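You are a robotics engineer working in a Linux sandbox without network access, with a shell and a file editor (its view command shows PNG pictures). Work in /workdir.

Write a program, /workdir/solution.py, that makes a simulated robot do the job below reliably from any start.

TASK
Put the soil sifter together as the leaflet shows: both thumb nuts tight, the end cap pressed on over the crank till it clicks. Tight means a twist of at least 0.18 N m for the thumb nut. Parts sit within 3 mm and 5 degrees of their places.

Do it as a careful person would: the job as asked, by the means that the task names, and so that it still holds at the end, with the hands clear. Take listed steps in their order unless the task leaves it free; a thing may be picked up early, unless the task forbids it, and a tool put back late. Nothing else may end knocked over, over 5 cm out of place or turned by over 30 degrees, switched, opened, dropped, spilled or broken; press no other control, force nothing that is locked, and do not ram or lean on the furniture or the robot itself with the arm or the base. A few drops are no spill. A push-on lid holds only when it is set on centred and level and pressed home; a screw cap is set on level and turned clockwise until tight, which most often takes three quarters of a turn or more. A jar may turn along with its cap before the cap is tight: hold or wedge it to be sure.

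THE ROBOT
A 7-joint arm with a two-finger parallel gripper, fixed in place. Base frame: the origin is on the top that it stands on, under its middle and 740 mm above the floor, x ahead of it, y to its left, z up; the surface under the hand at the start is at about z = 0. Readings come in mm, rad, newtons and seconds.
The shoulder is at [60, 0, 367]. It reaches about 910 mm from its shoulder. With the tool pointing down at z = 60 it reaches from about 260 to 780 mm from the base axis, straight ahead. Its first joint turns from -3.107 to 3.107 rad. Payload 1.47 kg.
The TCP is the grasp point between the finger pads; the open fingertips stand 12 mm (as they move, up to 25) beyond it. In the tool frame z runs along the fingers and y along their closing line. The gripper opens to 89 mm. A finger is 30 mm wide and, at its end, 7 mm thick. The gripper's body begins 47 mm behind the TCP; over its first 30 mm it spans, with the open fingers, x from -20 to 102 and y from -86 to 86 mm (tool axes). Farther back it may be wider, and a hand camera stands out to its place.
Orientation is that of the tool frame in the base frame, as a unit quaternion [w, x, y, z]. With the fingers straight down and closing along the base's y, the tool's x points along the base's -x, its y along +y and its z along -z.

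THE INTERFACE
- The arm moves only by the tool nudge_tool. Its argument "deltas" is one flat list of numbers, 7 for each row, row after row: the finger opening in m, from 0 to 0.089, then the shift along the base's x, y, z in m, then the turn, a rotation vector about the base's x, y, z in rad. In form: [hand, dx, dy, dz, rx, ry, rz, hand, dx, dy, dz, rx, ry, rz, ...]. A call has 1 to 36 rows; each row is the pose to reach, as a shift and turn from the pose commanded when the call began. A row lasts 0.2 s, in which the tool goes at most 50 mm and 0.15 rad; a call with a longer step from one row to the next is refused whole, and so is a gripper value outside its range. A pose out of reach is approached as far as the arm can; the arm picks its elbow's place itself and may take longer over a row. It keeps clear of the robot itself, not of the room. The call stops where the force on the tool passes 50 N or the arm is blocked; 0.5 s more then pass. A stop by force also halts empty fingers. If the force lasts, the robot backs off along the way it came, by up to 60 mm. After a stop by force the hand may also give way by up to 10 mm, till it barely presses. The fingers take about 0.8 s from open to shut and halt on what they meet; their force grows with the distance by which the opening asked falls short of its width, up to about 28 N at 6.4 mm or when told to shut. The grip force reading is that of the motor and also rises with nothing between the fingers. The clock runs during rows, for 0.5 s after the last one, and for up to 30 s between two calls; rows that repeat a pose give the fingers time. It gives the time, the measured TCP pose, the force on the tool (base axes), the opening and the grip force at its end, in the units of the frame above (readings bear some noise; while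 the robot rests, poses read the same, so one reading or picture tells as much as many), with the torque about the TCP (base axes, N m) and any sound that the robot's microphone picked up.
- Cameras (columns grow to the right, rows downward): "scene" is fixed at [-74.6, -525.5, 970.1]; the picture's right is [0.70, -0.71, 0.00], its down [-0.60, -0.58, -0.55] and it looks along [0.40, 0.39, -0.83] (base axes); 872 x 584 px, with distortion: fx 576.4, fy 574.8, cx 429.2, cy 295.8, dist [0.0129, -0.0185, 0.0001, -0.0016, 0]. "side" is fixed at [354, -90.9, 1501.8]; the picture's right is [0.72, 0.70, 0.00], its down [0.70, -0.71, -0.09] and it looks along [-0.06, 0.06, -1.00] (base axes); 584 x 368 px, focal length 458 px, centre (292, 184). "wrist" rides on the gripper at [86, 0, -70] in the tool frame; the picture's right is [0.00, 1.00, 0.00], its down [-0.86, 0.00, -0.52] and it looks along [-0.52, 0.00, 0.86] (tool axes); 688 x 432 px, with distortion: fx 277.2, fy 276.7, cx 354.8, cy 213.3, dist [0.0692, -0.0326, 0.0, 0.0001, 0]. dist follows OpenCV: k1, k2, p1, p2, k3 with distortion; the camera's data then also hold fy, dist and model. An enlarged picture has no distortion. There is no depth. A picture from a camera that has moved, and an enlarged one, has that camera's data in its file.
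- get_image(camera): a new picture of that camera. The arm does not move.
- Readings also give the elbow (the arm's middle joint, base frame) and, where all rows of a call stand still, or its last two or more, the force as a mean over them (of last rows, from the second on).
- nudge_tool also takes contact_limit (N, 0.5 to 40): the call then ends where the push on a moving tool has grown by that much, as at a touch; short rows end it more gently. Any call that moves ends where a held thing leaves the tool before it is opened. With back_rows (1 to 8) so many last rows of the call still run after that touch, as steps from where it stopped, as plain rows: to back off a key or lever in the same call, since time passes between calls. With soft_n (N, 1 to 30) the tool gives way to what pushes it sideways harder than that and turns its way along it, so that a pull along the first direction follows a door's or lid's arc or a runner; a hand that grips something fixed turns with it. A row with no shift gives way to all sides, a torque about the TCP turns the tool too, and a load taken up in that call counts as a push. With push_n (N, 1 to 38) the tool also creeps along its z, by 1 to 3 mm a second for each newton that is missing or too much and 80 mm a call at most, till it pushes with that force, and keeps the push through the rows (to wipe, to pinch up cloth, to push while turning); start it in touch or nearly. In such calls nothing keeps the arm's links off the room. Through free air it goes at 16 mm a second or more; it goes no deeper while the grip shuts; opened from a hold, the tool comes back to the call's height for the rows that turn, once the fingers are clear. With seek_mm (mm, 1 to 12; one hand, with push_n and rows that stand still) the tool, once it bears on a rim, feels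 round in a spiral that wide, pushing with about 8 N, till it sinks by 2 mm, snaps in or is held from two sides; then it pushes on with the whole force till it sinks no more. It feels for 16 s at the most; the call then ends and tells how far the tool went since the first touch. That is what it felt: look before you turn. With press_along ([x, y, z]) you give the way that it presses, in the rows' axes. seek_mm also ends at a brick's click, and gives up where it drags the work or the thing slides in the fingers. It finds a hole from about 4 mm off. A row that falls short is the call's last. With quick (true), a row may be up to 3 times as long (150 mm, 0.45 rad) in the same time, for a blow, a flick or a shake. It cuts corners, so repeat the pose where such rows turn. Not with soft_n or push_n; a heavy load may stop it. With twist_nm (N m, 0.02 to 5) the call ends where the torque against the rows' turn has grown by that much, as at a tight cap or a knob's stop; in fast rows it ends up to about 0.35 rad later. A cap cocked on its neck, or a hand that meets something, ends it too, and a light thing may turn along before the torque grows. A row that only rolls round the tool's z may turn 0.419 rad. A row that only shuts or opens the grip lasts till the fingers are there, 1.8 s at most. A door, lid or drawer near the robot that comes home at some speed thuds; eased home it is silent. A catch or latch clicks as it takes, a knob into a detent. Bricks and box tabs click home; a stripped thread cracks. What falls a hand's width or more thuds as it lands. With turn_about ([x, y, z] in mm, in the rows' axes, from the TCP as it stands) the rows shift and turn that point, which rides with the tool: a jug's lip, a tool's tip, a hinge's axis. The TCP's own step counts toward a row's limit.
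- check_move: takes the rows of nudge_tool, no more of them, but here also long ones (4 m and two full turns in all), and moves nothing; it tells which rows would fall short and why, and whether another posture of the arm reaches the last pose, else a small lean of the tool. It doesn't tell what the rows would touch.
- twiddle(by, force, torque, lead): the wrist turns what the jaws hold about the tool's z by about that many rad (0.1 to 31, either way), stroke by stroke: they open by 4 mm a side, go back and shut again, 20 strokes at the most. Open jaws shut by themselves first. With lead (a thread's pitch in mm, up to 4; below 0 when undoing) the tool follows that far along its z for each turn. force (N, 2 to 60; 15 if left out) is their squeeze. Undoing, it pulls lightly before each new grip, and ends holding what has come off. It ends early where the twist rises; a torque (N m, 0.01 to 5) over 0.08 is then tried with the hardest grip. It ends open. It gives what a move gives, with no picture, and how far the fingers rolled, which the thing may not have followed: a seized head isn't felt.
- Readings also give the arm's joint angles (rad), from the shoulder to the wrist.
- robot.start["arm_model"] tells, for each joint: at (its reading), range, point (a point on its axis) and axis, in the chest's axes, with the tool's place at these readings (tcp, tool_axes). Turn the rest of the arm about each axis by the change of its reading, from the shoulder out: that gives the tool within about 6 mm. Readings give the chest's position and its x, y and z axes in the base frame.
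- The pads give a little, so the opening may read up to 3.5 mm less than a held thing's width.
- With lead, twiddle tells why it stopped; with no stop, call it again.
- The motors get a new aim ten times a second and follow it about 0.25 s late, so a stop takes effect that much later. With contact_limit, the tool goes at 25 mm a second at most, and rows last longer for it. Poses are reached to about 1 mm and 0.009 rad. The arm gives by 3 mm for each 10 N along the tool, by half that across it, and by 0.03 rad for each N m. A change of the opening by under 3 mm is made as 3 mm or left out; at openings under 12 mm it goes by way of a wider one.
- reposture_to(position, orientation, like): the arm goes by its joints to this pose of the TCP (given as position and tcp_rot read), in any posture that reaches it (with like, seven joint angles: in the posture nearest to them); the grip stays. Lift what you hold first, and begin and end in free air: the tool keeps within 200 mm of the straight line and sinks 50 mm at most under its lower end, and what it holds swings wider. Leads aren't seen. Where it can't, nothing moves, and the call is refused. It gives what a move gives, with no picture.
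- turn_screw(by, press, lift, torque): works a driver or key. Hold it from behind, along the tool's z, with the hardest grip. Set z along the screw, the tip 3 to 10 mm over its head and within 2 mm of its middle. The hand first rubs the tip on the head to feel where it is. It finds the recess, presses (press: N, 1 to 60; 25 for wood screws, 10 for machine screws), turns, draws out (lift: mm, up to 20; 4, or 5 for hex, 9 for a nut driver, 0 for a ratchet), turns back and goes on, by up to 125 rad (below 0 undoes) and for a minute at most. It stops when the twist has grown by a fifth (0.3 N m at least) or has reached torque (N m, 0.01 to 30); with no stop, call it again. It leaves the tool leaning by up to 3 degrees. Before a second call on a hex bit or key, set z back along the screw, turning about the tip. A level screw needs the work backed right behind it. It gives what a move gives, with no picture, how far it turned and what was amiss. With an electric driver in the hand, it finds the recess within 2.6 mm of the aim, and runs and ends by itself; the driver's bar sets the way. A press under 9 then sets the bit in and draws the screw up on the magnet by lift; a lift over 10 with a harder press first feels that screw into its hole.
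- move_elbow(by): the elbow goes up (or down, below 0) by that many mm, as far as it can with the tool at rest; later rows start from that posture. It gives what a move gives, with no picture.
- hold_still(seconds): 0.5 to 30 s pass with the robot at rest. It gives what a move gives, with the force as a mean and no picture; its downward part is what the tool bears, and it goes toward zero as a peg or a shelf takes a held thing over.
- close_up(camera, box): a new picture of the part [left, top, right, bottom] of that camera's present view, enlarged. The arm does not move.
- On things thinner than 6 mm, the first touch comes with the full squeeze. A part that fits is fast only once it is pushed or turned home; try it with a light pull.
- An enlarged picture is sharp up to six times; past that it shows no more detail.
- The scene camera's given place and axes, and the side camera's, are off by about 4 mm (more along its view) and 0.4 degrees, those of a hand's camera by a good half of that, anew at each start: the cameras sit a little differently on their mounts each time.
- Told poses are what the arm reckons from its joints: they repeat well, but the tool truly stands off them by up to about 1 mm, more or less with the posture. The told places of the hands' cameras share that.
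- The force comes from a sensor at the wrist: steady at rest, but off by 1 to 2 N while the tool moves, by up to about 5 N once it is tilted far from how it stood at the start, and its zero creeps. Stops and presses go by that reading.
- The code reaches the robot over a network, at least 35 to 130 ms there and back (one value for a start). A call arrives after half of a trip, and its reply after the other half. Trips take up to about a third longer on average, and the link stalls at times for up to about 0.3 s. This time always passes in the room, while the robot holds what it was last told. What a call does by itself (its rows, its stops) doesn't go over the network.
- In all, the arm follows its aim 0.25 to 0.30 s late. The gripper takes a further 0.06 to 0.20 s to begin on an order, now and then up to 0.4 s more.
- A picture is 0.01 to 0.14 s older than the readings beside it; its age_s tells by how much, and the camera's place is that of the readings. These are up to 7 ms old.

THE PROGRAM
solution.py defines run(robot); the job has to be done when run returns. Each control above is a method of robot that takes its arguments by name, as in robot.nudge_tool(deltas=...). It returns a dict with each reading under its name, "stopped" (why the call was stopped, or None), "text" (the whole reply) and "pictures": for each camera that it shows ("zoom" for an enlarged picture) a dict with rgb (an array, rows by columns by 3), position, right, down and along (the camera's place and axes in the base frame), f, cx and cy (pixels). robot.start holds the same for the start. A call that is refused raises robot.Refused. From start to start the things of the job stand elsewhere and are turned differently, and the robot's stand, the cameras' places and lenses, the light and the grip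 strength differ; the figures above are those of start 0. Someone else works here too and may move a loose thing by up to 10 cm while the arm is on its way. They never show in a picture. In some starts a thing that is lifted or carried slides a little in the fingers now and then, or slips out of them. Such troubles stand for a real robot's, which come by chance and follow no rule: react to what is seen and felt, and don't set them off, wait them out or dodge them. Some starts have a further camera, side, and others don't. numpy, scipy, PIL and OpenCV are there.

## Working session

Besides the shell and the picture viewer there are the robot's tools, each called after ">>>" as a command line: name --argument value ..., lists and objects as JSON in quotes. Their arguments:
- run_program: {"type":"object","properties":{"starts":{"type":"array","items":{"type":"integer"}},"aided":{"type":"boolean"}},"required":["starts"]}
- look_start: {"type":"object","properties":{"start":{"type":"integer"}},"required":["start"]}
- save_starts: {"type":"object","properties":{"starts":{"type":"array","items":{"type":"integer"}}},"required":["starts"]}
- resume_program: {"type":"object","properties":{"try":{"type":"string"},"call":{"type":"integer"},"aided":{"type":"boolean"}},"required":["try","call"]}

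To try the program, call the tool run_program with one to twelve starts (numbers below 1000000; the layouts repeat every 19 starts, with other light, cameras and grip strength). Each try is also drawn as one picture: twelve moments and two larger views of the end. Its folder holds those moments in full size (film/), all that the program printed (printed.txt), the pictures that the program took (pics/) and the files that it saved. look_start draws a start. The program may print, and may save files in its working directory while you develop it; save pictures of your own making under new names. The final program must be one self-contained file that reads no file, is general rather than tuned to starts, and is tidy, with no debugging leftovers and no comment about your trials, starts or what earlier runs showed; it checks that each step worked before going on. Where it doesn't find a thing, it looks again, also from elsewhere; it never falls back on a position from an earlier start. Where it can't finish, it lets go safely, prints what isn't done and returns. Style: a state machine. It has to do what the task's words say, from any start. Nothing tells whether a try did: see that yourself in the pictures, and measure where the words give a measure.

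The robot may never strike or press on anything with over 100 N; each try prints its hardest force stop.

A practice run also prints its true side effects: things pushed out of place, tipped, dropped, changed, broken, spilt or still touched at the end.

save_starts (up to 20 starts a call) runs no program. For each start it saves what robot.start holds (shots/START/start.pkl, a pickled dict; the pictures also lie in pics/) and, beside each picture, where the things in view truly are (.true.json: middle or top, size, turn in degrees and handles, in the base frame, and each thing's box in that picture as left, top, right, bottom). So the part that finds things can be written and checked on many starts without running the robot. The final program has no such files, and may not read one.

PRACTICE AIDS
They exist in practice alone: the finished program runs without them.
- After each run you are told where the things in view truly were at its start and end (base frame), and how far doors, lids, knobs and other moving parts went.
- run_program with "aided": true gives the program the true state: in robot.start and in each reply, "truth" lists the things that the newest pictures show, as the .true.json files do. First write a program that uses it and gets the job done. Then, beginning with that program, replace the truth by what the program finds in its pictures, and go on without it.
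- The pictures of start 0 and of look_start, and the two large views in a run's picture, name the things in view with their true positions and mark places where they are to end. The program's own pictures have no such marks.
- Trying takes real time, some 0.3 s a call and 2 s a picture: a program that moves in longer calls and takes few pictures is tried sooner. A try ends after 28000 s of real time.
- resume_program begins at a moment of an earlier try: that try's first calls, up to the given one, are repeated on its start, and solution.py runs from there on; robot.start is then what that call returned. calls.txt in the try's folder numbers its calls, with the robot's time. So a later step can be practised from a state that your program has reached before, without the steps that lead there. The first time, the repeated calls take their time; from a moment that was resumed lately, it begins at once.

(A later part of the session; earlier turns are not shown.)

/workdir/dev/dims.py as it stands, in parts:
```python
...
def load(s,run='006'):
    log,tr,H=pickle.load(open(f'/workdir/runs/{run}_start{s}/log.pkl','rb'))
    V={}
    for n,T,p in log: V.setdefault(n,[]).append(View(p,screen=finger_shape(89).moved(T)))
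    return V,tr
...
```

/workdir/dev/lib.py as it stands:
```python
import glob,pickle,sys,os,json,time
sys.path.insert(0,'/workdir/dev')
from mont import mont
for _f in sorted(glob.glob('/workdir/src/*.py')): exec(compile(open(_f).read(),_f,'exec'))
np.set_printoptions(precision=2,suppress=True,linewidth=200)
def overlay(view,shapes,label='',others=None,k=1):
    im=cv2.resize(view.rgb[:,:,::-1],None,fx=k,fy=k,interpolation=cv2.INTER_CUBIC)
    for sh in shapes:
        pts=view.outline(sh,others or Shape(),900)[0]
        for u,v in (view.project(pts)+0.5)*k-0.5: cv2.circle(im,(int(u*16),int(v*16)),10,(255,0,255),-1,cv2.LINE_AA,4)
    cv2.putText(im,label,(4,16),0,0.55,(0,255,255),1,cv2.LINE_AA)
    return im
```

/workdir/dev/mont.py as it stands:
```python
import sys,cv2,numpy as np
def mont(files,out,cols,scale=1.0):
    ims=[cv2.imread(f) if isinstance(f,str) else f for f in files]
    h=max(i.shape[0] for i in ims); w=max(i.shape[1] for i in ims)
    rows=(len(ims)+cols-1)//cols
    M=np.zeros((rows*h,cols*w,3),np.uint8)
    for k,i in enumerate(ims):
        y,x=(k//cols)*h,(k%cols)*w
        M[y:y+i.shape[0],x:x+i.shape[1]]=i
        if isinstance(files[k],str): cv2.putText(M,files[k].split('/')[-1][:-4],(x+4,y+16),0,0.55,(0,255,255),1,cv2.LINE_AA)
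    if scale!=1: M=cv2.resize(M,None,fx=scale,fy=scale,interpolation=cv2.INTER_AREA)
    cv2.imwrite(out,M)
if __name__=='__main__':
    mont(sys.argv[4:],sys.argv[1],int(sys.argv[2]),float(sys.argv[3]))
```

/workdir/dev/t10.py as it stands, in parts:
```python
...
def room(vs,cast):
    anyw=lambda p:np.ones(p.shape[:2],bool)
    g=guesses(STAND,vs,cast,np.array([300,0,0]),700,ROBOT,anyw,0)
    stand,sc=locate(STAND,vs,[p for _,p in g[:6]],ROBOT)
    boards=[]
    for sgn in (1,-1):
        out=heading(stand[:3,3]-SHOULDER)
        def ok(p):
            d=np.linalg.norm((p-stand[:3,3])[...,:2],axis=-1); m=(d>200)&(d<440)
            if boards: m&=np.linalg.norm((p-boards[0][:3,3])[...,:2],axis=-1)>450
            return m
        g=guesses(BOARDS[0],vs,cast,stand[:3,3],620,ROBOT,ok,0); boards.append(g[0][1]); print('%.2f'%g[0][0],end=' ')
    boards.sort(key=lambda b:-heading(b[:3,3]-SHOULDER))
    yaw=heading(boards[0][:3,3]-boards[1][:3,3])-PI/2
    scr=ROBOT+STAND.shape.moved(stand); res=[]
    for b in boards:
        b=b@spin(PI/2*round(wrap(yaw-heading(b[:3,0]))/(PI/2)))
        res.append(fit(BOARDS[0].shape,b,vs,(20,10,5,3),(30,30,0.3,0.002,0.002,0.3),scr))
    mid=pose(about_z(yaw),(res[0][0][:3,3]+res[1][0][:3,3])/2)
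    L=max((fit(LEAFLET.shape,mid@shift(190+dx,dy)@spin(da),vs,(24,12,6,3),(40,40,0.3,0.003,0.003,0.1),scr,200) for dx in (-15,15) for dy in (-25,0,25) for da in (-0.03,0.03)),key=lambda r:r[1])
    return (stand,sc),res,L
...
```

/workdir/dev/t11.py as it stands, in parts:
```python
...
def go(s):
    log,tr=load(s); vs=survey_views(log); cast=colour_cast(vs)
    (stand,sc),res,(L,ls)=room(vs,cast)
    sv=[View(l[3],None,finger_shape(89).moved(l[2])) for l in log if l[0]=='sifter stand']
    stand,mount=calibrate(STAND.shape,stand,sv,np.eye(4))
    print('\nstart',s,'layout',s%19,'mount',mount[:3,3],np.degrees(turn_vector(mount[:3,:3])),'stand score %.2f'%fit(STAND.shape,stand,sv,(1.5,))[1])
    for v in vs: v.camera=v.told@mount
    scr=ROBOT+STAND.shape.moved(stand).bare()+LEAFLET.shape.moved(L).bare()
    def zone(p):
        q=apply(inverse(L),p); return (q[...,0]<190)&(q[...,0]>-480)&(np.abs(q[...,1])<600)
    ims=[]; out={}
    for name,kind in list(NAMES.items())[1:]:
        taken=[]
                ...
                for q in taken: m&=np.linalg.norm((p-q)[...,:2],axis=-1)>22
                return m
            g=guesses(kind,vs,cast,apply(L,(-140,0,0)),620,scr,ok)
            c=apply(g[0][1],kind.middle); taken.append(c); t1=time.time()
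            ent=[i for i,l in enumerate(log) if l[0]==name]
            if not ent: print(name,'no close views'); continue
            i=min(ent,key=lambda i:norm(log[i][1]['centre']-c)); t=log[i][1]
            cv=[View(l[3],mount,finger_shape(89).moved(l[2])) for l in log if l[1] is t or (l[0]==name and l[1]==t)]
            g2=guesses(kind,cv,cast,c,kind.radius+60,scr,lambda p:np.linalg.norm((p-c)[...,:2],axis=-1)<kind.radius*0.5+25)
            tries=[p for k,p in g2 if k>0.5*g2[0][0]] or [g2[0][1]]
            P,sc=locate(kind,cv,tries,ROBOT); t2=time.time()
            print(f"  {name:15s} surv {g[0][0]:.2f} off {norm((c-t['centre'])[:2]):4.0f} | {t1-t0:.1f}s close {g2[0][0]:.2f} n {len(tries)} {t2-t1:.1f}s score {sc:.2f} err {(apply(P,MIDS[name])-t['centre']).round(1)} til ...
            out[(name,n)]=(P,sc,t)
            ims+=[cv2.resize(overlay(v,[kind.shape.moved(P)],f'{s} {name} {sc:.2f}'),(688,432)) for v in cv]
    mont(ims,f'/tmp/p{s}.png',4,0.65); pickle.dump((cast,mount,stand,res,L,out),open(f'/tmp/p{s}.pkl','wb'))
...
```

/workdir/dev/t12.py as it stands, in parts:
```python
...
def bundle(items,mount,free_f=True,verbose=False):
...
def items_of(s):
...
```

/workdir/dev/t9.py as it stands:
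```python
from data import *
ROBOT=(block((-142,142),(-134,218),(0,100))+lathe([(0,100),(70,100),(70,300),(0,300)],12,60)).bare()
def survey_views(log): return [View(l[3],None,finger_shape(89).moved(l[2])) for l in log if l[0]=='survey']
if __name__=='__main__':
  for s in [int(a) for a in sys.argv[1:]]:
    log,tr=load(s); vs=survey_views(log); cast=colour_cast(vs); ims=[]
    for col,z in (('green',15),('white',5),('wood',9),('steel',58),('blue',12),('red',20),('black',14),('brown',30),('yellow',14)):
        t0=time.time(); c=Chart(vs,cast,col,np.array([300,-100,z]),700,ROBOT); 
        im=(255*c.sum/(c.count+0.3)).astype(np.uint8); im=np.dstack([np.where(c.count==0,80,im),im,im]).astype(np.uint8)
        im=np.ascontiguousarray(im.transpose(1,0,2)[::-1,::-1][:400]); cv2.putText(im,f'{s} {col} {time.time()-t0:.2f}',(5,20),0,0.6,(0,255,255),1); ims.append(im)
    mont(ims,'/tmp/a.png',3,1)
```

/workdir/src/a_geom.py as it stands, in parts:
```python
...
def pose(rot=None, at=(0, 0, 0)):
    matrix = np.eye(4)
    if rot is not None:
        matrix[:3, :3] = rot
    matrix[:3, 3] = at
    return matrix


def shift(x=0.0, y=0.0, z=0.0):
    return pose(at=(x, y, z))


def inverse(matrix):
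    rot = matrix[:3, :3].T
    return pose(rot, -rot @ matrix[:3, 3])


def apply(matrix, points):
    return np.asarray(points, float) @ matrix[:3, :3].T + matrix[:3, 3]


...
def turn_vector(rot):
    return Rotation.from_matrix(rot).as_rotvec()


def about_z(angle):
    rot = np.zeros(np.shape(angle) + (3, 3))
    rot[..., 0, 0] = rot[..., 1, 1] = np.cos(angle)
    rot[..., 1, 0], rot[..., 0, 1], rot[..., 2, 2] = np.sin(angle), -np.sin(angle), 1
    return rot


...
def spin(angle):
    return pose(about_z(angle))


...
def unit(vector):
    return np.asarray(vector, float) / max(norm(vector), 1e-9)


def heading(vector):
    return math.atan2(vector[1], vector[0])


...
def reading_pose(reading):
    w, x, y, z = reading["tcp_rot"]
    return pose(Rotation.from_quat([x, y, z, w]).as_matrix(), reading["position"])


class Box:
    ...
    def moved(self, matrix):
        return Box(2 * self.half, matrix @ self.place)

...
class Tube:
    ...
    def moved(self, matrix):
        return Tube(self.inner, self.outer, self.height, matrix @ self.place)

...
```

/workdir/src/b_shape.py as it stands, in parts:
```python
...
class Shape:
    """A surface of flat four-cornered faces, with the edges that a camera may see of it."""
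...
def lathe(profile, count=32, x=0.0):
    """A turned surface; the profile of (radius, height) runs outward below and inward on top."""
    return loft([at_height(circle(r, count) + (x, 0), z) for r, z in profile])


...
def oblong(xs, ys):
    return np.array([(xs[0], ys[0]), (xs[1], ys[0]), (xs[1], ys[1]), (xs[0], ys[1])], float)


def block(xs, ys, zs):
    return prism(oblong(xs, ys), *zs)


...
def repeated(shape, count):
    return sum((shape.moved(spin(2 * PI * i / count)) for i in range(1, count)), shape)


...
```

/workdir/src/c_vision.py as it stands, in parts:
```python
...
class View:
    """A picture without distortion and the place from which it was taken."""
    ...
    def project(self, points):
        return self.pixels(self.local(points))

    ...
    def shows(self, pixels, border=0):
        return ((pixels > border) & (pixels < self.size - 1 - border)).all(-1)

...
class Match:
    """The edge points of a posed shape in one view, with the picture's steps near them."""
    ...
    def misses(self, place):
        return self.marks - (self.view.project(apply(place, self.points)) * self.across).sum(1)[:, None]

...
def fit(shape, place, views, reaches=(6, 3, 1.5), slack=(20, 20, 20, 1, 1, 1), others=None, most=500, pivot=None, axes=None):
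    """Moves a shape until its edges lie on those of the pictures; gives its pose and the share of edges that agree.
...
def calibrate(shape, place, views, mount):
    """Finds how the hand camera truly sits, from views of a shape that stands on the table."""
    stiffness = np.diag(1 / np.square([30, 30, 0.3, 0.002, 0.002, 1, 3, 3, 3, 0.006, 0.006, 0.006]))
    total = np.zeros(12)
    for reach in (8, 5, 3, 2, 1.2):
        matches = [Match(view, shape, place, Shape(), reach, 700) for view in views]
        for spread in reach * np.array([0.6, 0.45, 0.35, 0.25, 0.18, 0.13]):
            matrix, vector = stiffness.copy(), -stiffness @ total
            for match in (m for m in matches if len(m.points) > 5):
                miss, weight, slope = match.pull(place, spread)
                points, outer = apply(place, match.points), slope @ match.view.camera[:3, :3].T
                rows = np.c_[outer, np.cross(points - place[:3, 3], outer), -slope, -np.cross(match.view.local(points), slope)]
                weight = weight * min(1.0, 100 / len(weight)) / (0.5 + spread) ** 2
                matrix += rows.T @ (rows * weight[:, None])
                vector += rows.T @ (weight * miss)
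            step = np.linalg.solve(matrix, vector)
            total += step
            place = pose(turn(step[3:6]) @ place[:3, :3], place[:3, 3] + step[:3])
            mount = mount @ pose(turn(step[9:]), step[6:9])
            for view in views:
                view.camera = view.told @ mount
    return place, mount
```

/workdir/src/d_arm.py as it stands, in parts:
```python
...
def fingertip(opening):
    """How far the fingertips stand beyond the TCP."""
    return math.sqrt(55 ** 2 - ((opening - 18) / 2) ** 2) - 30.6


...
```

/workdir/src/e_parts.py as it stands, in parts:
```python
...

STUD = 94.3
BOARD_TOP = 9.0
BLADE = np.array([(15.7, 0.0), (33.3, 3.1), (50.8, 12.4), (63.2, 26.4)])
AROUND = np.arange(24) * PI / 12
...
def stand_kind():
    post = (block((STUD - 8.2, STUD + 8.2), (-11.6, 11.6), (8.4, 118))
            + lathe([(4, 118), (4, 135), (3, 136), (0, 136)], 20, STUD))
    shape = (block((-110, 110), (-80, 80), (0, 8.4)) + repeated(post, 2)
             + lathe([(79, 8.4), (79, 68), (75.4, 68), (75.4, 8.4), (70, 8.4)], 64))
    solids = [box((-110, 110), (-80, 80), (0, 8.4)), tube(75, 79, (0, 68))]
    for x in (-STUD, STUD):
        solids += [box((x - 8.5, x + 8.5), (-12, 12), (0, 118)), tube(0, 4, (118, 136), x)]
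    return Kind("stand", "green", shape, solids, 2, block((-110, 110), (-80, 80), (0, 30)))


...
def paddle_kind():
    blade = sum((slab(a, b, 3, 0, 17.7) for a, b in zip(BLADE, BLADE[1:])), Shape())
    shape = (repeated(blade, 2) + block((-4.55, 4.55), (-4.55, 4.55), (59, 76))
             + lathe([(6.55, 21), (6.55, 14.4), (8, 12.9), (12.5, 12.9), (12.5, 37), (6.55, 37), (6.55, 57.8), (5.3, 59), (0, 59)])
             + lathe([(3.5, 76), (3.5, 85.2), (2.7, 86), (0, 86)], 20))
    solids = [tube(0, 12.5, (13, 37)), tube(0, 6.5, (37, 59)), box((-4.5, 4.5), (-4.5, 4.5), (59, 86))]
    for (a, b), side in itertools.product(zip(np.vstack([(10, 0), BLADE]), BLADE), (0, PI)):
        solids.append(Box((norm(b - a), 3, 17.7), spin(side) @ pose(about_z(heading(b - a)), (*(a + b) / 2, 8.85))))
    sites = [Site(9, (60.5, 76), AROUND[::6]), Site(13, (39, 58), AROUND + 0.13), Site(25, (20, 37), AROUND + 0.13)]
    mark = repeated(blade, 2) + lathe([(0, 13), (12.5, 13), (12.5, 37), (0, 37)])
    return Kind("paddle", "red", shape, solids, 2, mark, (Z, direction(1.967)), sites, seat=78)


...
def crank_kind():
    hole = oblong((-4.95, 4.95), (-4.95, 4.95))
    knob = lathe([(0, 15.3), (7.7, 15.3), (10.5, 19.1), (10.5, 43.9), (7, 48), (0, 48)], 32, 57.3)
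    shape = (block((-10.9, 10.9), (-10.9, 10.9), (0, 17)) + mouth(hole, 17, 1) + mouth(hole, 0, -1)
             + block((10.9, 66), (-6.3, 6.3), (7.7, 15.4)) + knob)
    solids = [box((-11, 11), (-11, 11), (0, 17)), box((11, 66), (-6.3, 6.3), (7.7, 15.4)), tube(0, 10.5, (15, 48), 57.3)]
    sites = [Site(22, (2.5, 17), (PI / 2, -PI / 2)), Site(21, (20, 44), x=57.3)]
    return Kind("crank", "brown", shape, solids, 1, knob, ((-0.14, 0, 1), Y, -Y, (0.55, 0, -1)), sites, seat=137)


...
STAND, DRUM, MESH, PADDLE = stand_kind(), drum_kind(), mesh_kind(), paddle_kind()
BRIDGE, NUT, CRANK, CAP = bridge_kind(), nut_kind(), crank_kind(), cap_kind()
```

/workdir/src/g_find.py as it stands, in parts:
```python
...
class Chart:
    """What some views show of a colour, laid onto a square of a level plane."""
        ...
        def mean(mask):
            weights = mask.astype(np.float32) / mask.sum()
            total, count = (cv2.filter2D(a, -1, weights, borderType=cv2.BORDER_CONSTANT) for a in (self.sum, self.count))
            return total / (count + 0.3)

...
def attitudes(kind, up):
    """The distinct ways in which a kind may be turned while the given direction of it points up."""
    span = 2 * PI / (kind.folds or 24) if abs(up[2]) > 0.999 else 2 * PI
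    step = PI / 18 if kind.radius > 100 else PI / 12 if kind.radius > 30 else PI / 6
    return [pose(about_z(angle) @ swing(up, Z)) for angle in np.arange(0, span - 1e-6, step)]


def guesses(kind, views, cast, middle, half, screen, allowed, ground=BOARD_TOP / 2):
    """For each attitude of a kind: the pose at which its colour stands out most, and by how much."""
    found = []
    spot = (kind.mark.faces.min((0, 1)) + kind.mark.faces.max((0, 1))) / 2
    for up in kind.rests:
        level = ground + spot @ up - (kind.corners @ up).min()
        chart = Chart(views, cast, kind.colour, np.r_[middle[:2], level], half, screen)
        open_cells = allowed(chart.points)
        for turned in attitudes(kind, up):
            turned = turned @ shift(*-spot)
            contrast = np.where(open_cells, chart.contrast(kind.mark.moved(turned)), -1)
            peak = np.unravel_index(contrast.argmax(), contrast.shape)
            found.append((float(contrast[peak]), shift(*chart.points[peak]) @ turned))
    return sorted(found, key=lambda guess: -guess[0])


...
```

View /tmp/a.png

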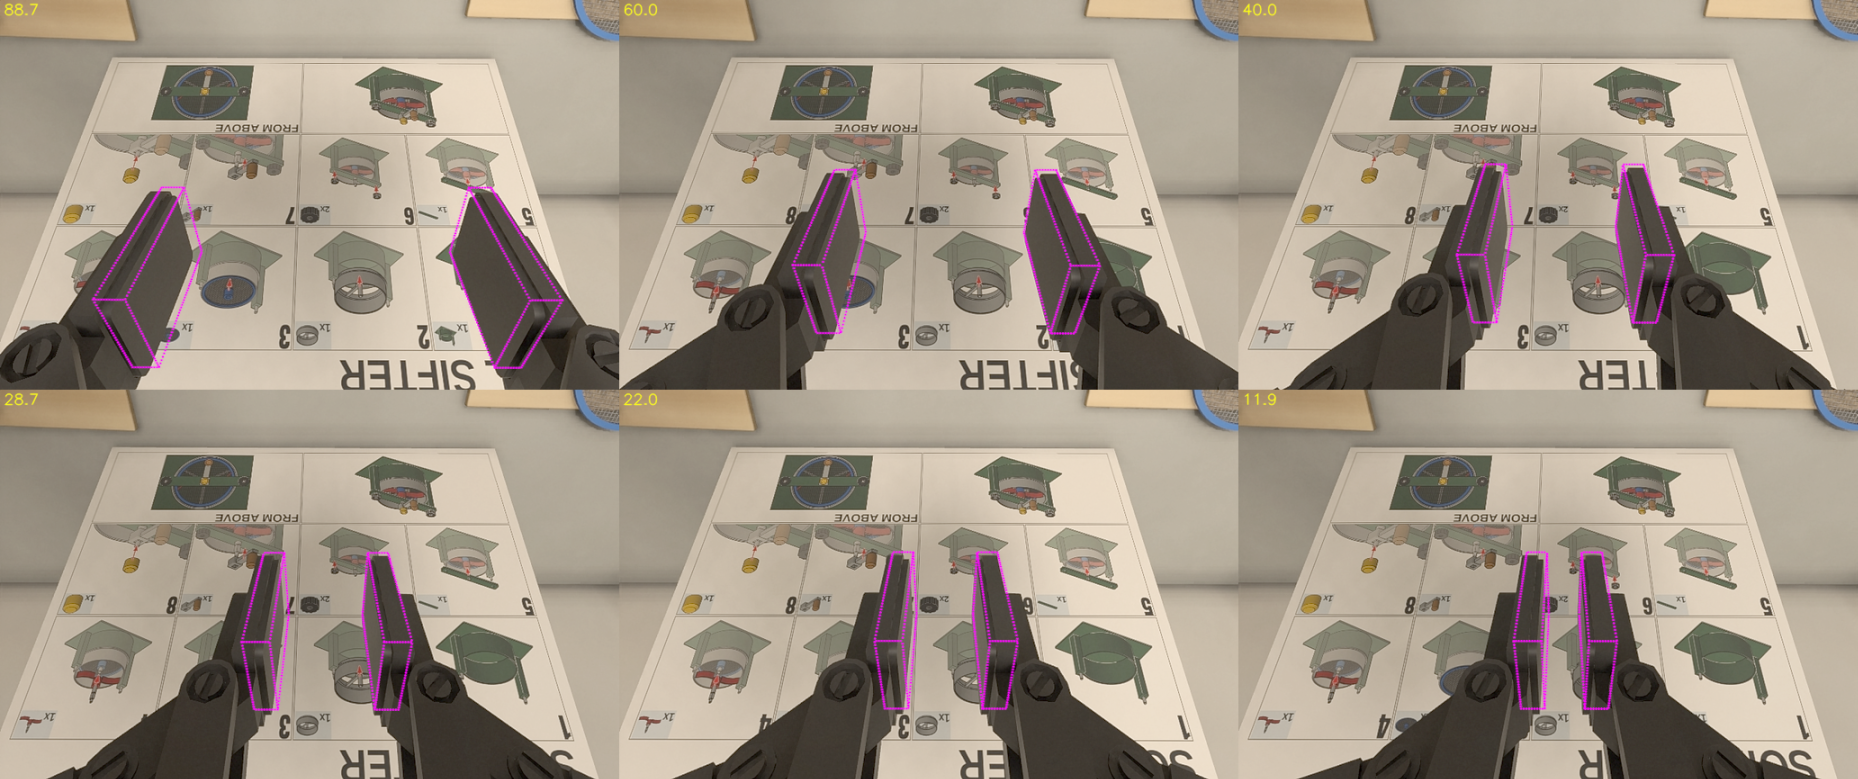

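```bash
cd /workdir && python3 - <<'E'
s=open('src/e_parts.py').read()
s=s.replace('STUD = 94.3','STUD = 94.2')
s=s.replace('(15.7, 0.0), (33.3, 3.1), (50.8, 12.4), (63.2, 26.4)','(15.6, 0.0), (33.4, 3.1), (49.8, 11.9), (62.3, 26.1)')
s=s.replace('''(block((STUD - 8.2, STUD + 8.2), (-11.6, 11.6), (8.4, 118))
            + lathe([(4, 118), (4, 135), (3, 136), (0, 136)], 20, STUD))
    shape = (block((-110, 110), (-80, 80), (0, 8.4)) + repeated(post, 2)
             + lathe([(79, 8.4), (79, 68), (75.4, 68), (75.4, 8.4), (70, 8.4)], 64))''','''(block((STUD - 8.2, STUD + 8.6), (-11.5, 11.5), (7.4, 117))
            + lathe([(3.9, 117), (3.9, 135), (2.9, 136), (0, 136)], 20, STUD))
    shape = (block((-110, 110), (-80, 80), (0, 7.4)) + repeated(post, 2)
             + lathe([(79, 7.4), (79, 66.3), (75.5, 66.3), (75.5, 7.4), (70, 7.4)], 64))''').replace('(0, 8.4)), tube','(0, 8)), tube')
s=s.replace('lathe([(3.5, 76), (3.5, 85.2), (2.7, 86), (0, 86)], 20)','lathe([(3.1, 76), (3.1, 85.5), (2.6, 86), (0, 86)], 20)')
s=s.replace('block((-10.9, 10.9), (-10.9, 10.9), (0, 17))','block((-10.7, 10.7), (-10.7, 10.7), (0, 17))').replace('block((10.9, 66), (-6.3, 6.3), (7.7, 15.4))','block((10.7, 65.8), (-6.6, 6.6), (8.1, 14.5))')
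s=s.replace('(0, 15.3), (7.7, 15.3), (10.5, 19.1), (10.5, 43.9), (7, 48), (0, 48)], 32, 57.3','(0, 14.6), (6.8, 14.6), (10.5, 19.5), (10.5, 43.6), (7, 47.9), (0, 47.9)], 32, 57.2').replace('oblong((-4.95, 4.95), (-4.95, 4.95))','oblong((-4.8, 4.8), (-4.8, 4.8))').replace('57.3','57.2')
open('src/e_parts.py','w').write(s)
s=open('src/c_vision.py').read()
s=s.replace('''    total = np.zeros(12)
''','''    place, total = pose(about_z(heading(place[:3, 0])), place[:3, 3] * (1, 1, 0)), np.zeros(12)
''')
open('src/c_vision.py','w').write(s)
s=open('src/g_find.py').read()
a=s.index('def guesses')
s=s[:a]+'''def guesses(kind, views, cast, middle, half, screen, allowed, grounds):
    """For each attitude of a kind: how much its colour stands out at best, and its pose there."""
    found = []
    spot = (kind.mark.faces.min((0, 1)) + kind.mark.faces.max((0, 1))) / 2
    for up in kind.rests:
        height = spot @ up - (kind.corners @ up).min()
        charts = [Chart(views, cast, kind.colour, np.r_[middle[:2], ground + height], half, screen) for ground in grounds]
        open_cells = allowed(charts[0].points)
        for turned in attitudes(kind, up):
            turned = turned @ shift(*-spot)
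            contrast = np.where(open_cells, [chart.contrast(kind.mark.moved(turned)) for chart in charts], -1)
            level, *cell = np.unravel_index(contrast.argmax(), contrast.shape)
            found.append((float(contrast.max()), shift(*charts[level].points[tuple(cell)]) @ turned))
    return sorted(found, key=lambda guess: -guess[0])


def locate(kind, views, tries, others=None):
    """Fits a kind from several first guesses; gives the best pose and the share of its edges that agree."""
    def best(places, reaches, most, count):
        fits = [fit(kind.shape, place, views, reaches, (12, 12, 12, 0.25, 0.25, 0.5), others, most) for place in places]
        return sorted(fits, key=lambda result: -result[1])[:count]

    reach = min(9.0, 3 + kind.radius / 8)
    rough = [place for place, _ in best(tries, (reach, reach / 2), 120, 8)]
    if kind.folds > 3:
        rough += [place @ spin(PI / kind.folds) for place in rough]
    place, score = best(rough, (reach / 2, 2, 1.2), 350, 1)[0]
    for _ in range(3):
        shaken = [shift(*(sign * reach / 2 * axis)) @ place for axis in (X, Y, Z) for sign in (-1, 1)]
        shaken += [place @ spin(sign * 2 / kind.radius) for sign in (-1, 1)]
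        other, better = best(shaken, (reach / 2, 2, 1.2), 350, 1)[0]
        if better < score + 0.02:
            break
        place, score = other, better
    return place, score
'''
open('src/g_find.py','w').write(s)
s=open('dev/t10.py').read().replace('anyw,0)','anyw,(0,))').replace('ROBOT,ok,0)','ROBOT,ok,(0,))'); open('dev/t10.py','w').write(s)
s=open('dev/t11.py').read().replace('scr,ok)','scr,ok,(5,) if kind is not BRIDGE else (15,))').replace('<kind.radius*0.5+25)','<kind.radius*0.5+25,(0,9,21))').replace('calibrate(STAND.shape,stand,sv,','calibrate(STAND.shape,stand,sv+vs,'); open('dev/t11.py','w').write(s)
E
cd dev; export OMP_NUM_THREADS=1; (python3 t11.py 29 30 31 32 33 34 > /tmp/o1.txt 2>&1 &  python3 t11.py 35 36 37 38 41 46 > /tmp/o2.txt 2>&1; wait); cat /tmp/o1.txt /tmp/o2.txt | sed -e 's/surv.*close//' | grep -v '^0'
```

```text
start 29 layout 10 mount [-0.35 -0.01 -0.74] [-0.13  0.28 -0.17] stand score 0.78
  sifter drum      0.36 n 8 1.2s score 0.69 err [ 0.2 -0.1 -1.6] tilt 1/0 low 6.7
  blue mesh        0.78 n 1 0.5s score 0.72 err [-0.1  0.4 -0.3] tilt 0/0 low 8.3
  red paddle       0.62 n 12 2.6s score 0.71 err [-0.7 -0.6  0.4] tilt 0/0 low 10.1
  green bridge     0.81 n 1 1.5s score 0.97 err [-0.8 -0.2  0. ] tilt 0/0 low 20.7
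  crank            0.67 n 96 4.4s score 0.75 err [-0.5 -0.8  0.4] tilt 8/8 low 9.2
  thumb nut        0.76 n 50 2.9s score 0.85 err [-0.3 -0.4 -1.2] tilt 38/38 low -1.3
  thumb nut        0.81 n 50 2.8s score 0.88 err [-0.9 -0.4 -1.4] tilt 0/0 low 7.6
  yellow end cap   0.85 n 38 2.0s score 0.82 err [-0.4 -1.1 -2. ] tilt 0/0 low 7.0
start 30 layout 11 mount [-2.68 -1.26  0.15] [-0.29  0.25  0.08] stand score 0.76
  sifter drum      0.34 n 8 1.5s score 0.64 err [ 0.5 -1.4 -1.3] tilt 1/0 low 6.7
  blue mesh        0.79 n 1 0.4s score 0.75 err [-1.7 -0.7  0.7] tilt 1/0 low 9.0
  red paddle       0.65 n 22 3.0s score 0.68 err [-0.4 -1.8 -2.1] tilt 91/90 low -1.5
  green bridge     0.75 n 2 1.7s score 0.86 err [-1.6 -0.1 -1.5] tilt 0/0 low 19.1
  crank            0.70 n 96 4.4s score 0.62 err [-0.4 -0.5 -1.1] tilt 92/90 low -1.4
  thumb nut        0.72 n 50 2.7s score 0.89 err [ 0.2 -1.1 -0. ] tilt 0/0 low 8.9
  thumb nut        0.76 n 50 2.7s score 0.63 err [-0.  -1.3 -0.5] tilt 5/0 low 7.9
  yellow end cap   0.82 n 38 1.9s score 0.86 err [-0.1 -0.5 -1.1] tilt 0/0 low 7.8
start 31 layout 12 mount [-0.3   2.48 -6.31] [-0.02  0.09 -0.11] stand score 0.74
  sifter drum      0.39 n 8 1.2s score 0.72 err [ 1.  -0.8 -1. ] tilt 1/0 low 7.3
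  blue mesh        0.79 n 1 0.7s score 0.74 err [0.4 0.1 0.2] tilt 1/0 low 8.2
  red paddle       0.61 n 14 2.6s score 0.72 err [-0.3 -1.1 -0.4] tilt 0/0 low 9.5
  green bridge     0.70 n 2 1.5s score 0.84 err [-0.2 -0.8 -0.5] tilt 0/0 low 20.3
  crank            0.75 n 96 4.2s score 0.74 err [ 0.1 -0.5 -0.6] tilt 8/8 low 8.1
  thumb nut        0.80 n 50 2.6s score 0.73 err [-0.1 -0.4 -0.5] tilt 1/0 low 8.4
  thumb nut        0.80 n 50 3.0s score 0.82 err [-0.4 -0.8 -1.9] tilt 0/0 low 7.0
  yellow end cap   0.83 n 38 2.0s score 0.88 err [ 0.  -1.1 -1.1] tilt 180/180 low -1.2
start 32 layout 13 mount [ 1.37 -3.13  3.9 ] [-0.46 -0.61 -0.12] stand score 0.71
  sifter drum      0.38 n 8 1.2s score 0.70 err [ 0.1 -0.6 -1.1] tilt 1/0 low 6.6
  blue mesh        0.82 n 1 0.6s score 0.70 err [-0.3 -0.1 -2. ] tilt 1/0 low 5.7
  red paddle       0.44 n 24 2.8s score 0.42 err [-1.5 -0.5 -3. ] tilt 91/90 low -5.0
  green bridge     0.77 n 2 1.6s score 0.91 err [ 0.2  1.2 -2.9] tilt 0/0 low 17.5
  crank            0.80 n 96 4.5s score 0.70 err [-0.3  0.7 -2.7] tilt 9/8 low 5.8
  thumb nut        0.84 n 50 2.8s score 0.58 err [-0.5  0.4 -5. ] tilt 1/0 low 3.9
  thumb nut        0.80 n 50 2.9s score 0.62 err [-0.4  0.2 -4.4] tilt 1/0 low 4.4
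  yellow end cap   0.86 n 38 1.9s score 0.52 err [ 0.5  1.3 -1.7] tilt 22/0 low 4.1
start 33 layout 14 mount [ 0.19 -0.98 -2.38] [-0.4  -0.    0.12] stand score 0.75
  sifter drum      0.40 n 8 1.2s score 0.74 err [-0.8  0.2 -1. ] tilt 1/0 low 7.3
  blue mesh        0.67 n 1 0.4s score 0.71 err [-1.4  0.1 -0.6] tilt 6/7 low -0.2
  red paddle       0.79 n 7 2.6s score 0.72 err [ 0.5  0.2 -1.3] tilt 0/0 low 7.5
  green bridge     0.82 n 1 1.6s score 0.83 err [ 0.3 -0.2 -0.7] tilt 1/0 low 19.3
  crank            0.73 n 96 4.4s score 0.68 err [-0.2 -0.4 -1.4] tilt 9/8 low 7.2
  thumb nut        0.79 n 50 2.6s score 0.84 err [ 0.8  0.  -1.6] tilt 1/0 low 7.4
  thumb nut        0.81 n 50 2.6s score 0.74 err [ 0.2 -0.2 -2.2] tilt 0/0 low 6.7
  yellow end cap   0.81 n 38 1.8s score 0.87 err [ 0.9 -0.6 -0.1] tilt 91/90 low -0.1
start 34 layout 15 mount [ 1.81 -0.14 -0.89] [-0.18 -0.25 -0.01] stand score 0.72
  sifter drum      0.35 n 8 1.2s score 0.79 err [-0.1 -1.3 -1.5] tilt 0/0 low 7.1
  blue mesh        0.67 n 1 0.4s score 0.86 err [-0.1 -0.8 -0.7] tilt 7/7 low -0.2
  red paddle       0.76 n 12 2.7s score 0.66 err [-0.  -0.5 -1.6] tilt 92/90 low -0.9
  green bridge     0.70 n 2 1.6s score 0.94 err [ 0.3  0.3 -1.6] tilt 0/0 low 19.2
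  crank            0.75 n 96 4.4s score 0.72 err [-0.3 -0.9 -0.7] tilt 8/8 low 8.0
  thumb nut        0.76 n 50 2.6s score 0.81 err [-0.2 -0.3 -1.7] tilt 1/0 low 7.2
  thumb nut        0.81 n 50 2.9s score 0.54 err [-1.   0.7 -2.8] tilt 1/0 low 6.1
  yellow end cap   0.84 n 38 1.9s score 0.55 err [-0.4 -0.8 -3.8] tilt 1/0 low 5.0
start 35 layout 16 mount [ 0.42  2.14 -2.66] [ 0.29 -0.05 -0.11] stand score 0.74
  sifter drum      0.42 n 8 1.1s score 0.66 err [-0.2  0.6 -1.5] tilt 1/0 low 6.8
  blue mesh        0.63 n 1 0.4s score 0.67 err [-0.9  0.4 -0.5] tilt 6/7 low -0.1
  red paddle       0.65 n 4 2.4s score 0.66 err [0.  0.3 1.2] tilt 0/0 low 11.1
  green bridge     0.82 n 1 1.6s score 0.89 err [ 0.1  0.6 -1.7] tilt 0/0 low 19.1
  crank            0.80 n 96 4.4s score 0.70 err [-0.4  0.1  0. ] tilt 8/8 low 8.8
  thumb nut        0.81 n 50 2.9s score 0.56 err [ 1.2  1.  -0.5] tilt 1/0 low 8.3
  thumb nut        0.78 n 50 2.9s score 0.83 err [-0.4  1.5 -0.8] tilt 0/0 low 8.2
  yellow end cap   0.83 n 38 2.0s score 0.88 err [ 0.3  0.9 -1.2] tilt 0/0 low 7.8
start 36 layout 17 mount [-2.03 -1.58 -1.9 ] [-0.54  0.19 -0.28] stand score 0.79
  sifter drum      0.33 n 8 1.3s score 0.67 err [ 1.4  0.4 -1.6] tilt 1/0 low 6.5
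  blue mesh        0.80 n 1 0.4s score 0.55 err [-0.1  0.2 -8. ] tilt 5/0 low -4.9
  red paddle       0.71 n 12 2.9s score 0.61 err [ 0.7  0.1 -1.5] tilt 0/0 low 7.5
  green bridge     0.80 n 1 1.7s score 0.87 err [ 1.9 -0.7  0.6] tilt 0/0 low 21.0
  crank            0.78 n 96 4.5s score 0.67 err [ 0.7 -0.2 -1.8] tilt 9/8 low 6.6
  thumb nut        0.68 n 50 2.7s score 0.87 err [ 1.4 -0.8 -1.1] tilt 0/0 low 7.9
  thumb nut        0.83 n 50 2.7s score 0.51 err [ 1.1  0.2 -3.2] tilt 3/0 low 5.4
  yellow end cap   0.83 n 38 1.8s score 0.87 err [ 0.6  0.4 -2.3] tilt 0/0 low 6.7
start 37 layout 18 mount [ 0.2  -0.15 -4.17] [ 0.1  -0.01 -0.24] stand score 0.77
  sifter drum      0.41 n 8 1.3s score 0.75 err [ 1.  -0.7 -1.1] tilt 1/0 low 7.3
  blue mesh        0.79 n 1 0.6s score 0.61 err [ 0.6 -0.3 -0.2] tilt 1/0 low 8.0
  red paddle       0.73 n 12 2.6s score 0.71 err [ 0.2 -0.6 -1.4] tilt 0/0 low 8.6
  green bridge     0.81 n 1 1.6s score 0.92 err [ 0.9 -0.8  0.1] tilt 1/0 low 20.7
  crank            0.70 n 96 4.3s score 0.77 err [ 0.2 -0.4 -1.3] tilt 0/0 low 7.7
  thumb nut        0.69 n 50 2.6s score 0.76 err [-0.1 -0.4 -1.6] tilt 0/0 low 7.3
  thumb nut        0.76 n 50 2.7s score 0.90 err [ 0.2 -0.2 -0.4] tilt 0/0 low 8.6
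  yellow end cap   0.84 n 38 1.9s score 0.86 err [ 0.1 -0.6 -0.6] tilt 0/0 low 8.3
start 38 layout 0 mount [-0.98 -2.04 -1.39] [-0.11  0.13 -0.19] stand score 0.76
  sifter drum      0.44 n 8 1.3s score 0.66 err [ 0.2 -0.3 -1. ] tilt 1/0 low 7.1
  blue mesh        0.80 n 1 0.6s score 0.72 err [-0.3 -0.1  0.9] tilt 1/0 low 8.7
  red paddle       0.69 n 17 2.8s score 0.67 err [-0.1 -0.4 -0.7] tilt 90/90 low 7.8
  green bridge     0.74 n 2 1.6s score 0.87 err [-0.5 -0.2 -1.9] tilt 0/0 low 18.8
  crank            0.68 n 96 4.6s score 0.70 err [-0.6  0.1 -0.6] tilt 8/8 low 8.1
  thumb nut        0.67 n 50 2.8s score 0.66 err [-1.  -0.5 -2.3] tilt 92/90 low -3.2
  thumb nut        0.81 n 50 2.8s score 0.86 err [ 0.1  0.  -1.2] tilt 0/0 low 7.7
  yellow end cap   0.86 n 38 2.0s score 0.75 err [ 0.1 -0.  -2. ] tilt 0/0 low 7.0
start 41 layout 3 mount [-0.79 -2.5   1.61] [-0.33  0.03  0.07] stand score 0.76
  sifter drum      0.39 n 8 1.2s score 0.60 err [-0.6 -0.5 -2. ] tilt 1/0 low 5.9
  blue mesh        0.78 n 1 0.4s score 0.55 err [ 1.8 -0.8 -3.4] tilt 4/0 low 1.1
  red paddle       0.65 n 9 2.8s score 0.68 err [ 0.8 -2.   0.2] tilt 0/0 low 8.8
  green bridge     0.63 n 2 1.7s score 0.94 err [ 0.7 -1.8  0.6] tilt 0/0 low 21.0
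  crank            0.75 n 96 4.5s score 0.69 err [ 0.9 -2.3 -1. ] tilt 8/8 low 7.5
  thumb nut        0.80 n 50 2.6s score 0.86 err [ 0.3 -1.6 -0.9] tilt 1/0 low 8.1
  thumb nut        0.77 n 50 2.7s score 0.65 err [ 0.1 -2.1 -2.3] tilt 38/39 low -2.5
  yellow end cap   0.84 n 38 1.9s score 0.85 err [ 0.2 -1.  -1.1] tilt 0/0 low 7.8
start 46 layout 8 mount [-0.87 -1.3  -5.57] [-0.28  0.    0.24] stand score 0.77
  sifter drum      0.38 n 8 1.2s score 0.74 err [ 1.9  0.  -1.8] tilt 0/0 low 6.8
  blue mesh        0.80 n 1 0.4s score 0.56 err [ 1.   0.5 -1. ] tilt 0/0 low 7.8
  red paddle       0.72 n 1 2.4s score 0.73 err [ 1.2 -0.8 -1.2] tilt 0/0 low 7.5
  green bridge     0.83 n 1 1.6s score 0.94 err [ 1.   0.4 -1.1] tilt 0/0 low 19.6
  crank            0.69 n 96 4.5s score 0.70 err [ 1.4  0.9 -0.9] tilt 8/8 low 7.7
  thumb nut        0.75 n 50 2.7s score 0.81 err [ 1.5  0.1 -1.9] tilt 40/41 low -2.3
  thumb nut        0.78 n 50 2.7s score 0.80 err [ 1.5  0.2 -1.4] tilt 0/0 low 7.5
  yellow end cap   0.83 n 38 1.9s score 0.84 err [ 1.4 -0.6 -3.1] tilt 0/0 low 5.9
```

```bash
cd /workdir/dev && cat > t15.py <<'E'
from t12 import *
D,MT=pickle.load(open('dims2.pkl','rb'))
for s in [int(a) for a in sys.argv[1:]]:
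    log,tr=load(s); items,mount=items_of(s); sv=survey_views(log)
    for v in sv: v.camera=v.told@mount
    for it in items:
        it.append(len(it[2]))
        if it[0] in (STAND,MESH,DRUM): it[2]+=[v for v in sv if v.shows(v.project(it[1][:3,3]),40)]
    m,tot,sd=bundle(items,MT[s],False)
    print(s,'mount',tot[:3],np.degrees(tot[3:6]))
    for it in items:
        out=[]
        for i,v in enumerate(it[2]):
            c=apply(it[1],it[4]); ray=unit(c-v.camera[:3,3]); a=unit(np.cross(v.camera[:3,1],ray)); ax=np.c_[a,np.cross(ray,a),ray]
            P,sc=fit(it[0].shape,it[1],[v],(4,2,1.2),(5,5,5 if i<it[5] else 0.1,1e-3,1e-3,1e-3),axes=ax)
            out.append(f"{(ax.T@(P[:3,3]-it[1][:3,3])).round(1)}{sc:.2f}"+(' |' if i==it[5]-1 else ''))
        print('   ',it[0].name.ljust(10),' '.join(out))
E
python3 t15.py 32 34 36
```

```text
32 mount [ 0.66 -0.34  3.79] [-0.16 -0.5  -0.15]
    stand      [-0.2  1.2  1.9]0.73 [0.1 0.3 1.9]0.73 [-0.4  0.3  1.9]0.75 | [0.2 0.2 0. ]0.78 [-0.3 -0.5  0. ]0.75 [-0.2 -0.  -0. ]0.79
    drum       [ 0.8 -0.3  0.6]0.80 [0.1 0.4 0.5]0.74 | [ 0.3 -0.   0.1]0.73 [-0.1 -0.1  0. ]0.75 [-0.1  0.   0. ]0.81 [-0.   0.3  0. ]0.80 [0.3 0.1 0.1]0.83 [-0.1 -0.8  0. ]0.80
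    mesh       [-0.1  0.2  1.5]0.85 [-0.5 -0.4  0.3]0.83 | [0.  0.9 0. ]0.86 [ 0.5 -0.6 -0. ]0.82 [-0.2  0.   0. ]0.86 [-0.2 -0.   0.1]0.96
    paddle     [0.1 0.1 0.8]0.78 [ 2.2  3.8 -0.7]0.07 |
    crank      [ 0.1 -0.   0.6]0.74 [ 0.1 -0.   1. ]0.83 |
    thumb nut  [ 0.1 -0.1  0.9]0.85 [ 0.1 -0.   0.7]0.88 |
    thumb nut  [ 0.1 -0.6  1.5]0.81 [0.1 0.2 0.6]0.81 |
34 mount [ 0.54  1.17 -1.06] [-0.07 -0.06 -0.05]
    stand      [0.  0.4 1.7]0.77 [0.6 0.3 1.7]0.76 [-0.4  0.6  2. ]0.83 | [0.2 0.4 0. ]0.79 [-0.4  0.1  0. ]0.77 [-0.2  0.3 -0. ]0.80
    drum       [-0.6 -0.1  0.1]0.81 [-0.2 -0.2  0.7]0.82 | [ 0.2 -0.1  0.1]0.79 [-0.2  0.3  0.1]0.81 [-0.   0.4  0. ]0.84 [ 0.1 -0.4  0. ]0.84 [0.3 0.2 0. ]0.82 [ 0.2 -0.3  0. ]0.78
    mesh       [-0.   0.  -0.3]0.96 [-0.   0.1  0.1]0.81 | [-0.8 -0.5 -0. ]0.80 [0.2 0.  0. ]0.77 [-0.1  0.2  0. ]0.87 [-0.2 -0.2  0.1]0.97
    paddle     [-0.2  0.1  1.4]0.79 [-0.1 -0.1 -0.7]0.69 |
    crank      [-0.   0.   0.2]0.79 [ 0.  -0.   1.3]0.71 |
    thumb nut  [-0.   0.   0.8]0.95 [0.  0.  0.7]0.93 |
    thumb nut  [ 0.1 -0.   0.2]0.88 [ 0.1 -0.1  0.4]0.86 |
    end cap    [ 0.  -0.1 -1.2]0.98 [ 0.  -0.1 -1.3]0.97 |
36 mount [-2.54  0.74 -1.55] [-0.27  0.33 -0.28]
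    stand      [ 0.7 -0.2  0.1]0.76 [0.3 0.1 1.1]0.78 [0.  0.3 0.9]0.84 | [-0.3 -0.2  0. ]0.76 [ 0.   0.1 -0. ]0.79 [-0.1 -0.2 -0. ]0.79 [-0.2  0.4 -0.1]0.83
    drum       [-0.1 -0.1 -0.6]0.82 [-0.2 -0.3 -1.4]0.81 | [-0.2 -0.4  0.1]0.71 [-0.1  0.1  0. ]0.74 [ 0.   0.1 -0. ]0.82 [ 0.2  0.3 -0. ]0.85 [ 0.4 -0.  -0. ]0.81 [0.2 0.  0. ]0.80
    mesh       [-0.   0.1 -0.3]0.80 [-0.2  0.2 -2.3]0.72 | [-0.1  0.1  0. ]0.88 [ 0.9 -0.2 -0. ]0.86 [ 0.  -0.4  0. ]0.86 [-0.2  0.4 -0. ]0.97 [-0.  -0.2  0. ]0.96
    paddle     [-0.2 -0.3 -0.2]0.73 [-0.2  0.1 -0.4]0.74 |
    crank      [-0.   0.   0.2]0.73 [ 0.  -0.  -0.5]0.72 |
    thumb nut  [-0.1 -0.   0.4]0.91 [ 0. -0. -0.]0.90 |
    thumb nut  [-0.  -0.   0.2]0.94 [-0.  -0.   0.1]0.89 |
    end cap    [-0.1  0.1 -0.3]0.96 [-0.2 -0.1 -0.1]0.94 |
```

```bash
cd /workdir/dev && cat > t16.py <<'E'
from t12 import *
D,MT=pickle.load(open('dims2.pkl','rb'))
def lines(segs): return Shape((),segs,np.tile(unit([86,0,-70]),(len(segs),2,1)),[True]*len(segs))
tip=fingertip(89)
rows=[]
for s in MT:
    log,tr=load(s); out=[]
    for seg in ([(-15,44.5,tip-30),(-15,44.5,tip-5)],[(-11,44.5,tip),(11,44.5,tip)],[(15,51.5,tip-20),(15,51.5,tip-5)]):
      for sg in (1,-1):
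        ms=[]
        for l in log:
            v=View(l[3],MT[s]); sh=lines([np.array(seg)*(1,sg,1)]); sh.sides[:]=unit(apply(inverse(l[2]),v.camera[:3,3])-sh.edges[0,0])
            m=Match(v,sh,l[2],Shape(),2.5,40)
            if len(m.points)<8: continue
            k=m.weights.argmax(1); i=np.arange(len(k)); mm=m.misses(l[2])[i,k]*m.grain; w=m.weights[i,k]
            if np.median(w)>0.7: ms.append(np.median(mm)*sg)
        out.append((np.median(ms),np.std(ms)))
    print(s,' '.join(f'{a:6.2f}±{b:.2f}' for a,b in out)); rows.append([a for a,b in out])
print(np.mean(rows,0),np.std(rows,0))
E
python3 t16.py
```

```text
29   0.59±0.43   0.18±0.51   0.29±0.63   0.03±0.41   0.77±0.46   0.75±0.49
30   0.05±0.65   1.43±0.71  -0.17±0.73   1.18±0.71   0.59±0.59   1.00±1.36
31   0.43±0.43   0.68±0.52   0.40±0.46   0.40±0.48   0.90±0.44   1.01±0.63
32   0.61±0.53   0.11±0.56   1.11±0.45   0.15±0.54   0.89±1.31   0.44±0.46
33   0.24±0.47  -0.01±0.58   0.40±0.39   0.16±0.42   0.48±0.53   0.28±0.87
34   0.26±0.45   0.70±0.40  -0.01±0.63   0.43±0.56   0.66±0.60   0.74±0.52
35   0.50±0.50  -0.00±0.38   0.64±0.47   0.17±0.51   0.34±0.54   0.22±0.48
36   0.01±0.28   1.03±0.31  -0.18±0.42   0.81±0.29   0.33±0.48   1.42±0.33
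37  -0.00±0.47   0.11±0.61   0.13±0.53   0.13±0.53   0.37±0.45   0.34±0.59
38   0.08±0.40   0.53±0.40   0.36±0.34   0.90±0.42   0.40±0.50   0.81±0.94
41   0.57±0.77   0.54±0.57   0.98±0.50   0.63±0.71   1.11±0.89   1.00±0.40
46  -0.69±0.36   1.03±0.48  -0.42±0.60   0.77±0.64  -0.06±0.55   1.16±0.69
[0.22 0.53 0.29 0.48 0.56 0.77] [0.35 0.45 0.44 0.36 0.31 0.36]
```

```bash
cd /workdir/dev && cat > t17.py <<'E'
from t12 import *
for s in (29,34):
    log,tr=load(s)
    rel=[inverse(l[2])@View(l[3]).told for l in log]
    print(s,np.array([np.r_[r[:3,3],np.degrees(turn_vector(r[:3,:3]@rel[0][:3,:3].T)),l[3]['age_s']] for r,l in zip(rel,log)])[:14])
E
python3 t17.py; head -30 ../runs/014_start29/calls.txt
```

```text
29 [[ 85.92  -0.12 -69.23   0.     0.     0.     0.02]
 [ 86.29   0.23 -69.27   0.12  -0.11   0.03   0.04]
 [ 85.61   0.43 -69.56   0.08  -0.09  -0.01   0.02]
 [ 85.63   0.46 -69.55   0.09  -0.07   0.04   0.03]
 [ 84.93   0.84 -69.69   0.19   0.01  -0.01   0.02]
 [ 84.9    0.16 -69.7    0.12  -0.04   0.01   0.03]
 [ 84.86   0.41 -69.67   0.1   -0.04   0.04   0.04]
 [ 85.99   0.24 -69.5    0.07  -0.07  -0.02   0.02]
 [ 85.52  -0.79 -69.54   0.16   0.06   0.05   0.03]
 [ 85.31  -0.82 -69.32   0.16  -0.1   -0.     0.04]
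 [ 85.72   0.49 -69.47   0.15  -0.02   0.01   0.02]
 [ 85.79   0.85 -69.43   0.07  -0.13  -0.04   0.03]
 [ 85.13  -0.35 -69.29   0.12   0.03   0.     0.03]
 [ 85.22  -0.34 -70.09   0.09  -0.07  -0.07   0.04]]
34 [[ 85.38  -0.55 -69.67   0.     0.     0.     0.09]
 [ 85.86  -0.54 -69.36  -0.1   -0.02   0.17   0.08]
 [ 86.03  -0.28 -69.63  -0.05   0.1    0.1    0.1 ]
 [ 86.54   0.07 -69.37  -0.12   0.18   0.14   0.09]
 [ 86.15   0.42 -69.31  -0.18   0.13   0.13   0.09]
 [ 85.46   0.52 -69.7   -0.1    0.16   0.04   0.11]
 [ 85.5    0.87 -69.94  -0.18   0.16   0.1    0.1 ]
 [ 86.29  -0.03 -69.93  -0.06   0.14   0.04   0.1 ]
 [ 85.26  -0.18 -69.66  -0.26  -0.09   0.07   0.09]
 [ 84.4   -0.02 -70.    -0.35   0.05  -0.02   0.09]
 [ 85.32  -0.4  -69.45  -0.13  -0.07   0.11   0.09]
 [ 85.43   0.44 -69.64  -0.19   0.01   0.11   0.08]
 [ 86.1    0.38 -69.56  -0.27   0.19   0.03   0.08]
 [ 85.92   0.45 -69.41  -0.11   0.14   0.1    0.09]]
1 1.5 s reposture_to
2 1.6 s close_up
3 3.2 s reposture_to
4 3.3 s close_up
5 5.6 s reposture_to
6 5.7 s close_up
7 7.4 s reposture_to
8 7.5 s close_up
9 9.9 s reposture_to
10 9.9 s close_up
11 12.5 s reposture_to
12 12.6 s close_up
13 16.9 s reposture_to
14 18.6 s reposture_to
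15 18.7 s close_up
16 21.3 s reposture_to
17 21.4 s close_up
18 25.5 s reposture_to
19 25.6 s close_up
20 28.3 s reposture_to
21 28.4 s close_up
22 31.7 s reposture_to
23 33.4 s reposture_to
24 33.5 s close_up
25 35.1 s reposture_to
26 35.2 s close_up
27 37.0 s reposture_to
28 37.1 s close_up
29 40.3 s reposture_to
30 41.2 s reposture_to
```

```bash
cd /workdir/dev && python3 - <<'E'
s=open('t16.py').read()
s=s.replace("log,tr=load(s); out=[]","log,tr=load(s); out=[]; st=pickle.load(open(f'/workdir/shots/0/start.pkl','rb')); OT=inverse(reading_pose(st))@View(st['pictures']['wrist']).told; log=[(l[0],l[1],View(l[3]).told@inverse(OT),l[3]) for l in log]")
open('t16.py','w').write(s)
E
python3 t16.py; python3 - <<'E'
from lib import *
for s in range(0,20,3):
    st=pickle.load(open(f'/workdir/shots/{s}/start.pkl','rb')); OT=inverse(reading_pose(st))@View(st['pictures']['wrist']).told; print(OT[:3,3],np.degrees(turn_vector(OT[:3,:3])),st['opening'])
E
```

```text
29  -0.12±0.06   0.38±0.23  -0.07±0.16   0.36±0.07   0.08±0.05   0.57±0.11
30  -0.19±0.06   1.17±0.06  -0.12±0.07   1.21±0.05   0.24±0.05   1.43±0.06
31  -0.11±0.09   0.25±0.09   0.48±0.08   0.75±0.06  -0.01±0.05   0.35±0.05
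32   0.92±0.06  -0.48±0.04   1.21±0.07  -0.03±0.05   1.10±0.04  -0.10±0.33
33   0.17±0.08   0.04±0.03   0.28±0.07   0.16±0.05   0.35±0.04   0.33±0.04
34   0.19±0.05   0.05±0.02   0.16±0.35   0.18±0.05   0.38±0.03   0.36±0.06
35   0.13±0.09   0.07±0.08   0.23±0.08   0.30±0.08   0.11±0.06   0.13±0.08
36  -0.08±0.06   0.48±0.04  -0.08±0.06   0.53±0.03   0.25±0.02   0.82±0.06
37  -0.19±0.06   0.12±0.02  -0.02±0.26   0.30±0.04  -0.04±0.03   0.32±0.05
38  -0.04±0.06   0.51±0.05   0.31±0.08   0.82±0.05   0.14±0.05   0.75±0.06
41   0.08±0.07   0.71±0.10   0.58±0.08   1.15±0.05   0.35±0.15   0.98±0.06
46  -0.26±0.06   0.26±0.03  -0.13±0.05   0.30±0.03  -0.05±0.03   0.43±0.04
[0.04 0.3  0.24 0.5  0.24 0.53] [0.3  0.39 0.37 0.38 0.3  0.39]
[ 85.   -0.2 -69.5] [-24.42 -24.34  87.53] 89.0
[ 86.6   0.1 -69.2] [-24.32 -24.44  87.55] 88.8
[ 85.   -0.7 -69.5] [-24.43 -24.33  87.56] 88.8
[ 86.6   0.3 -69.3] [-24.46 -24.45  87.58] 88.8
[ 85.9    1.17 -69.4 ] [-24.37 -24.47  87.57] 88.8
[ 85.5   0.8 -69.5] [-24.47 -24.39  87.59] 88.8
[ 86.4   -0.32 -69.5 ] [-24.43 -24.46  87.73] 88.8
```

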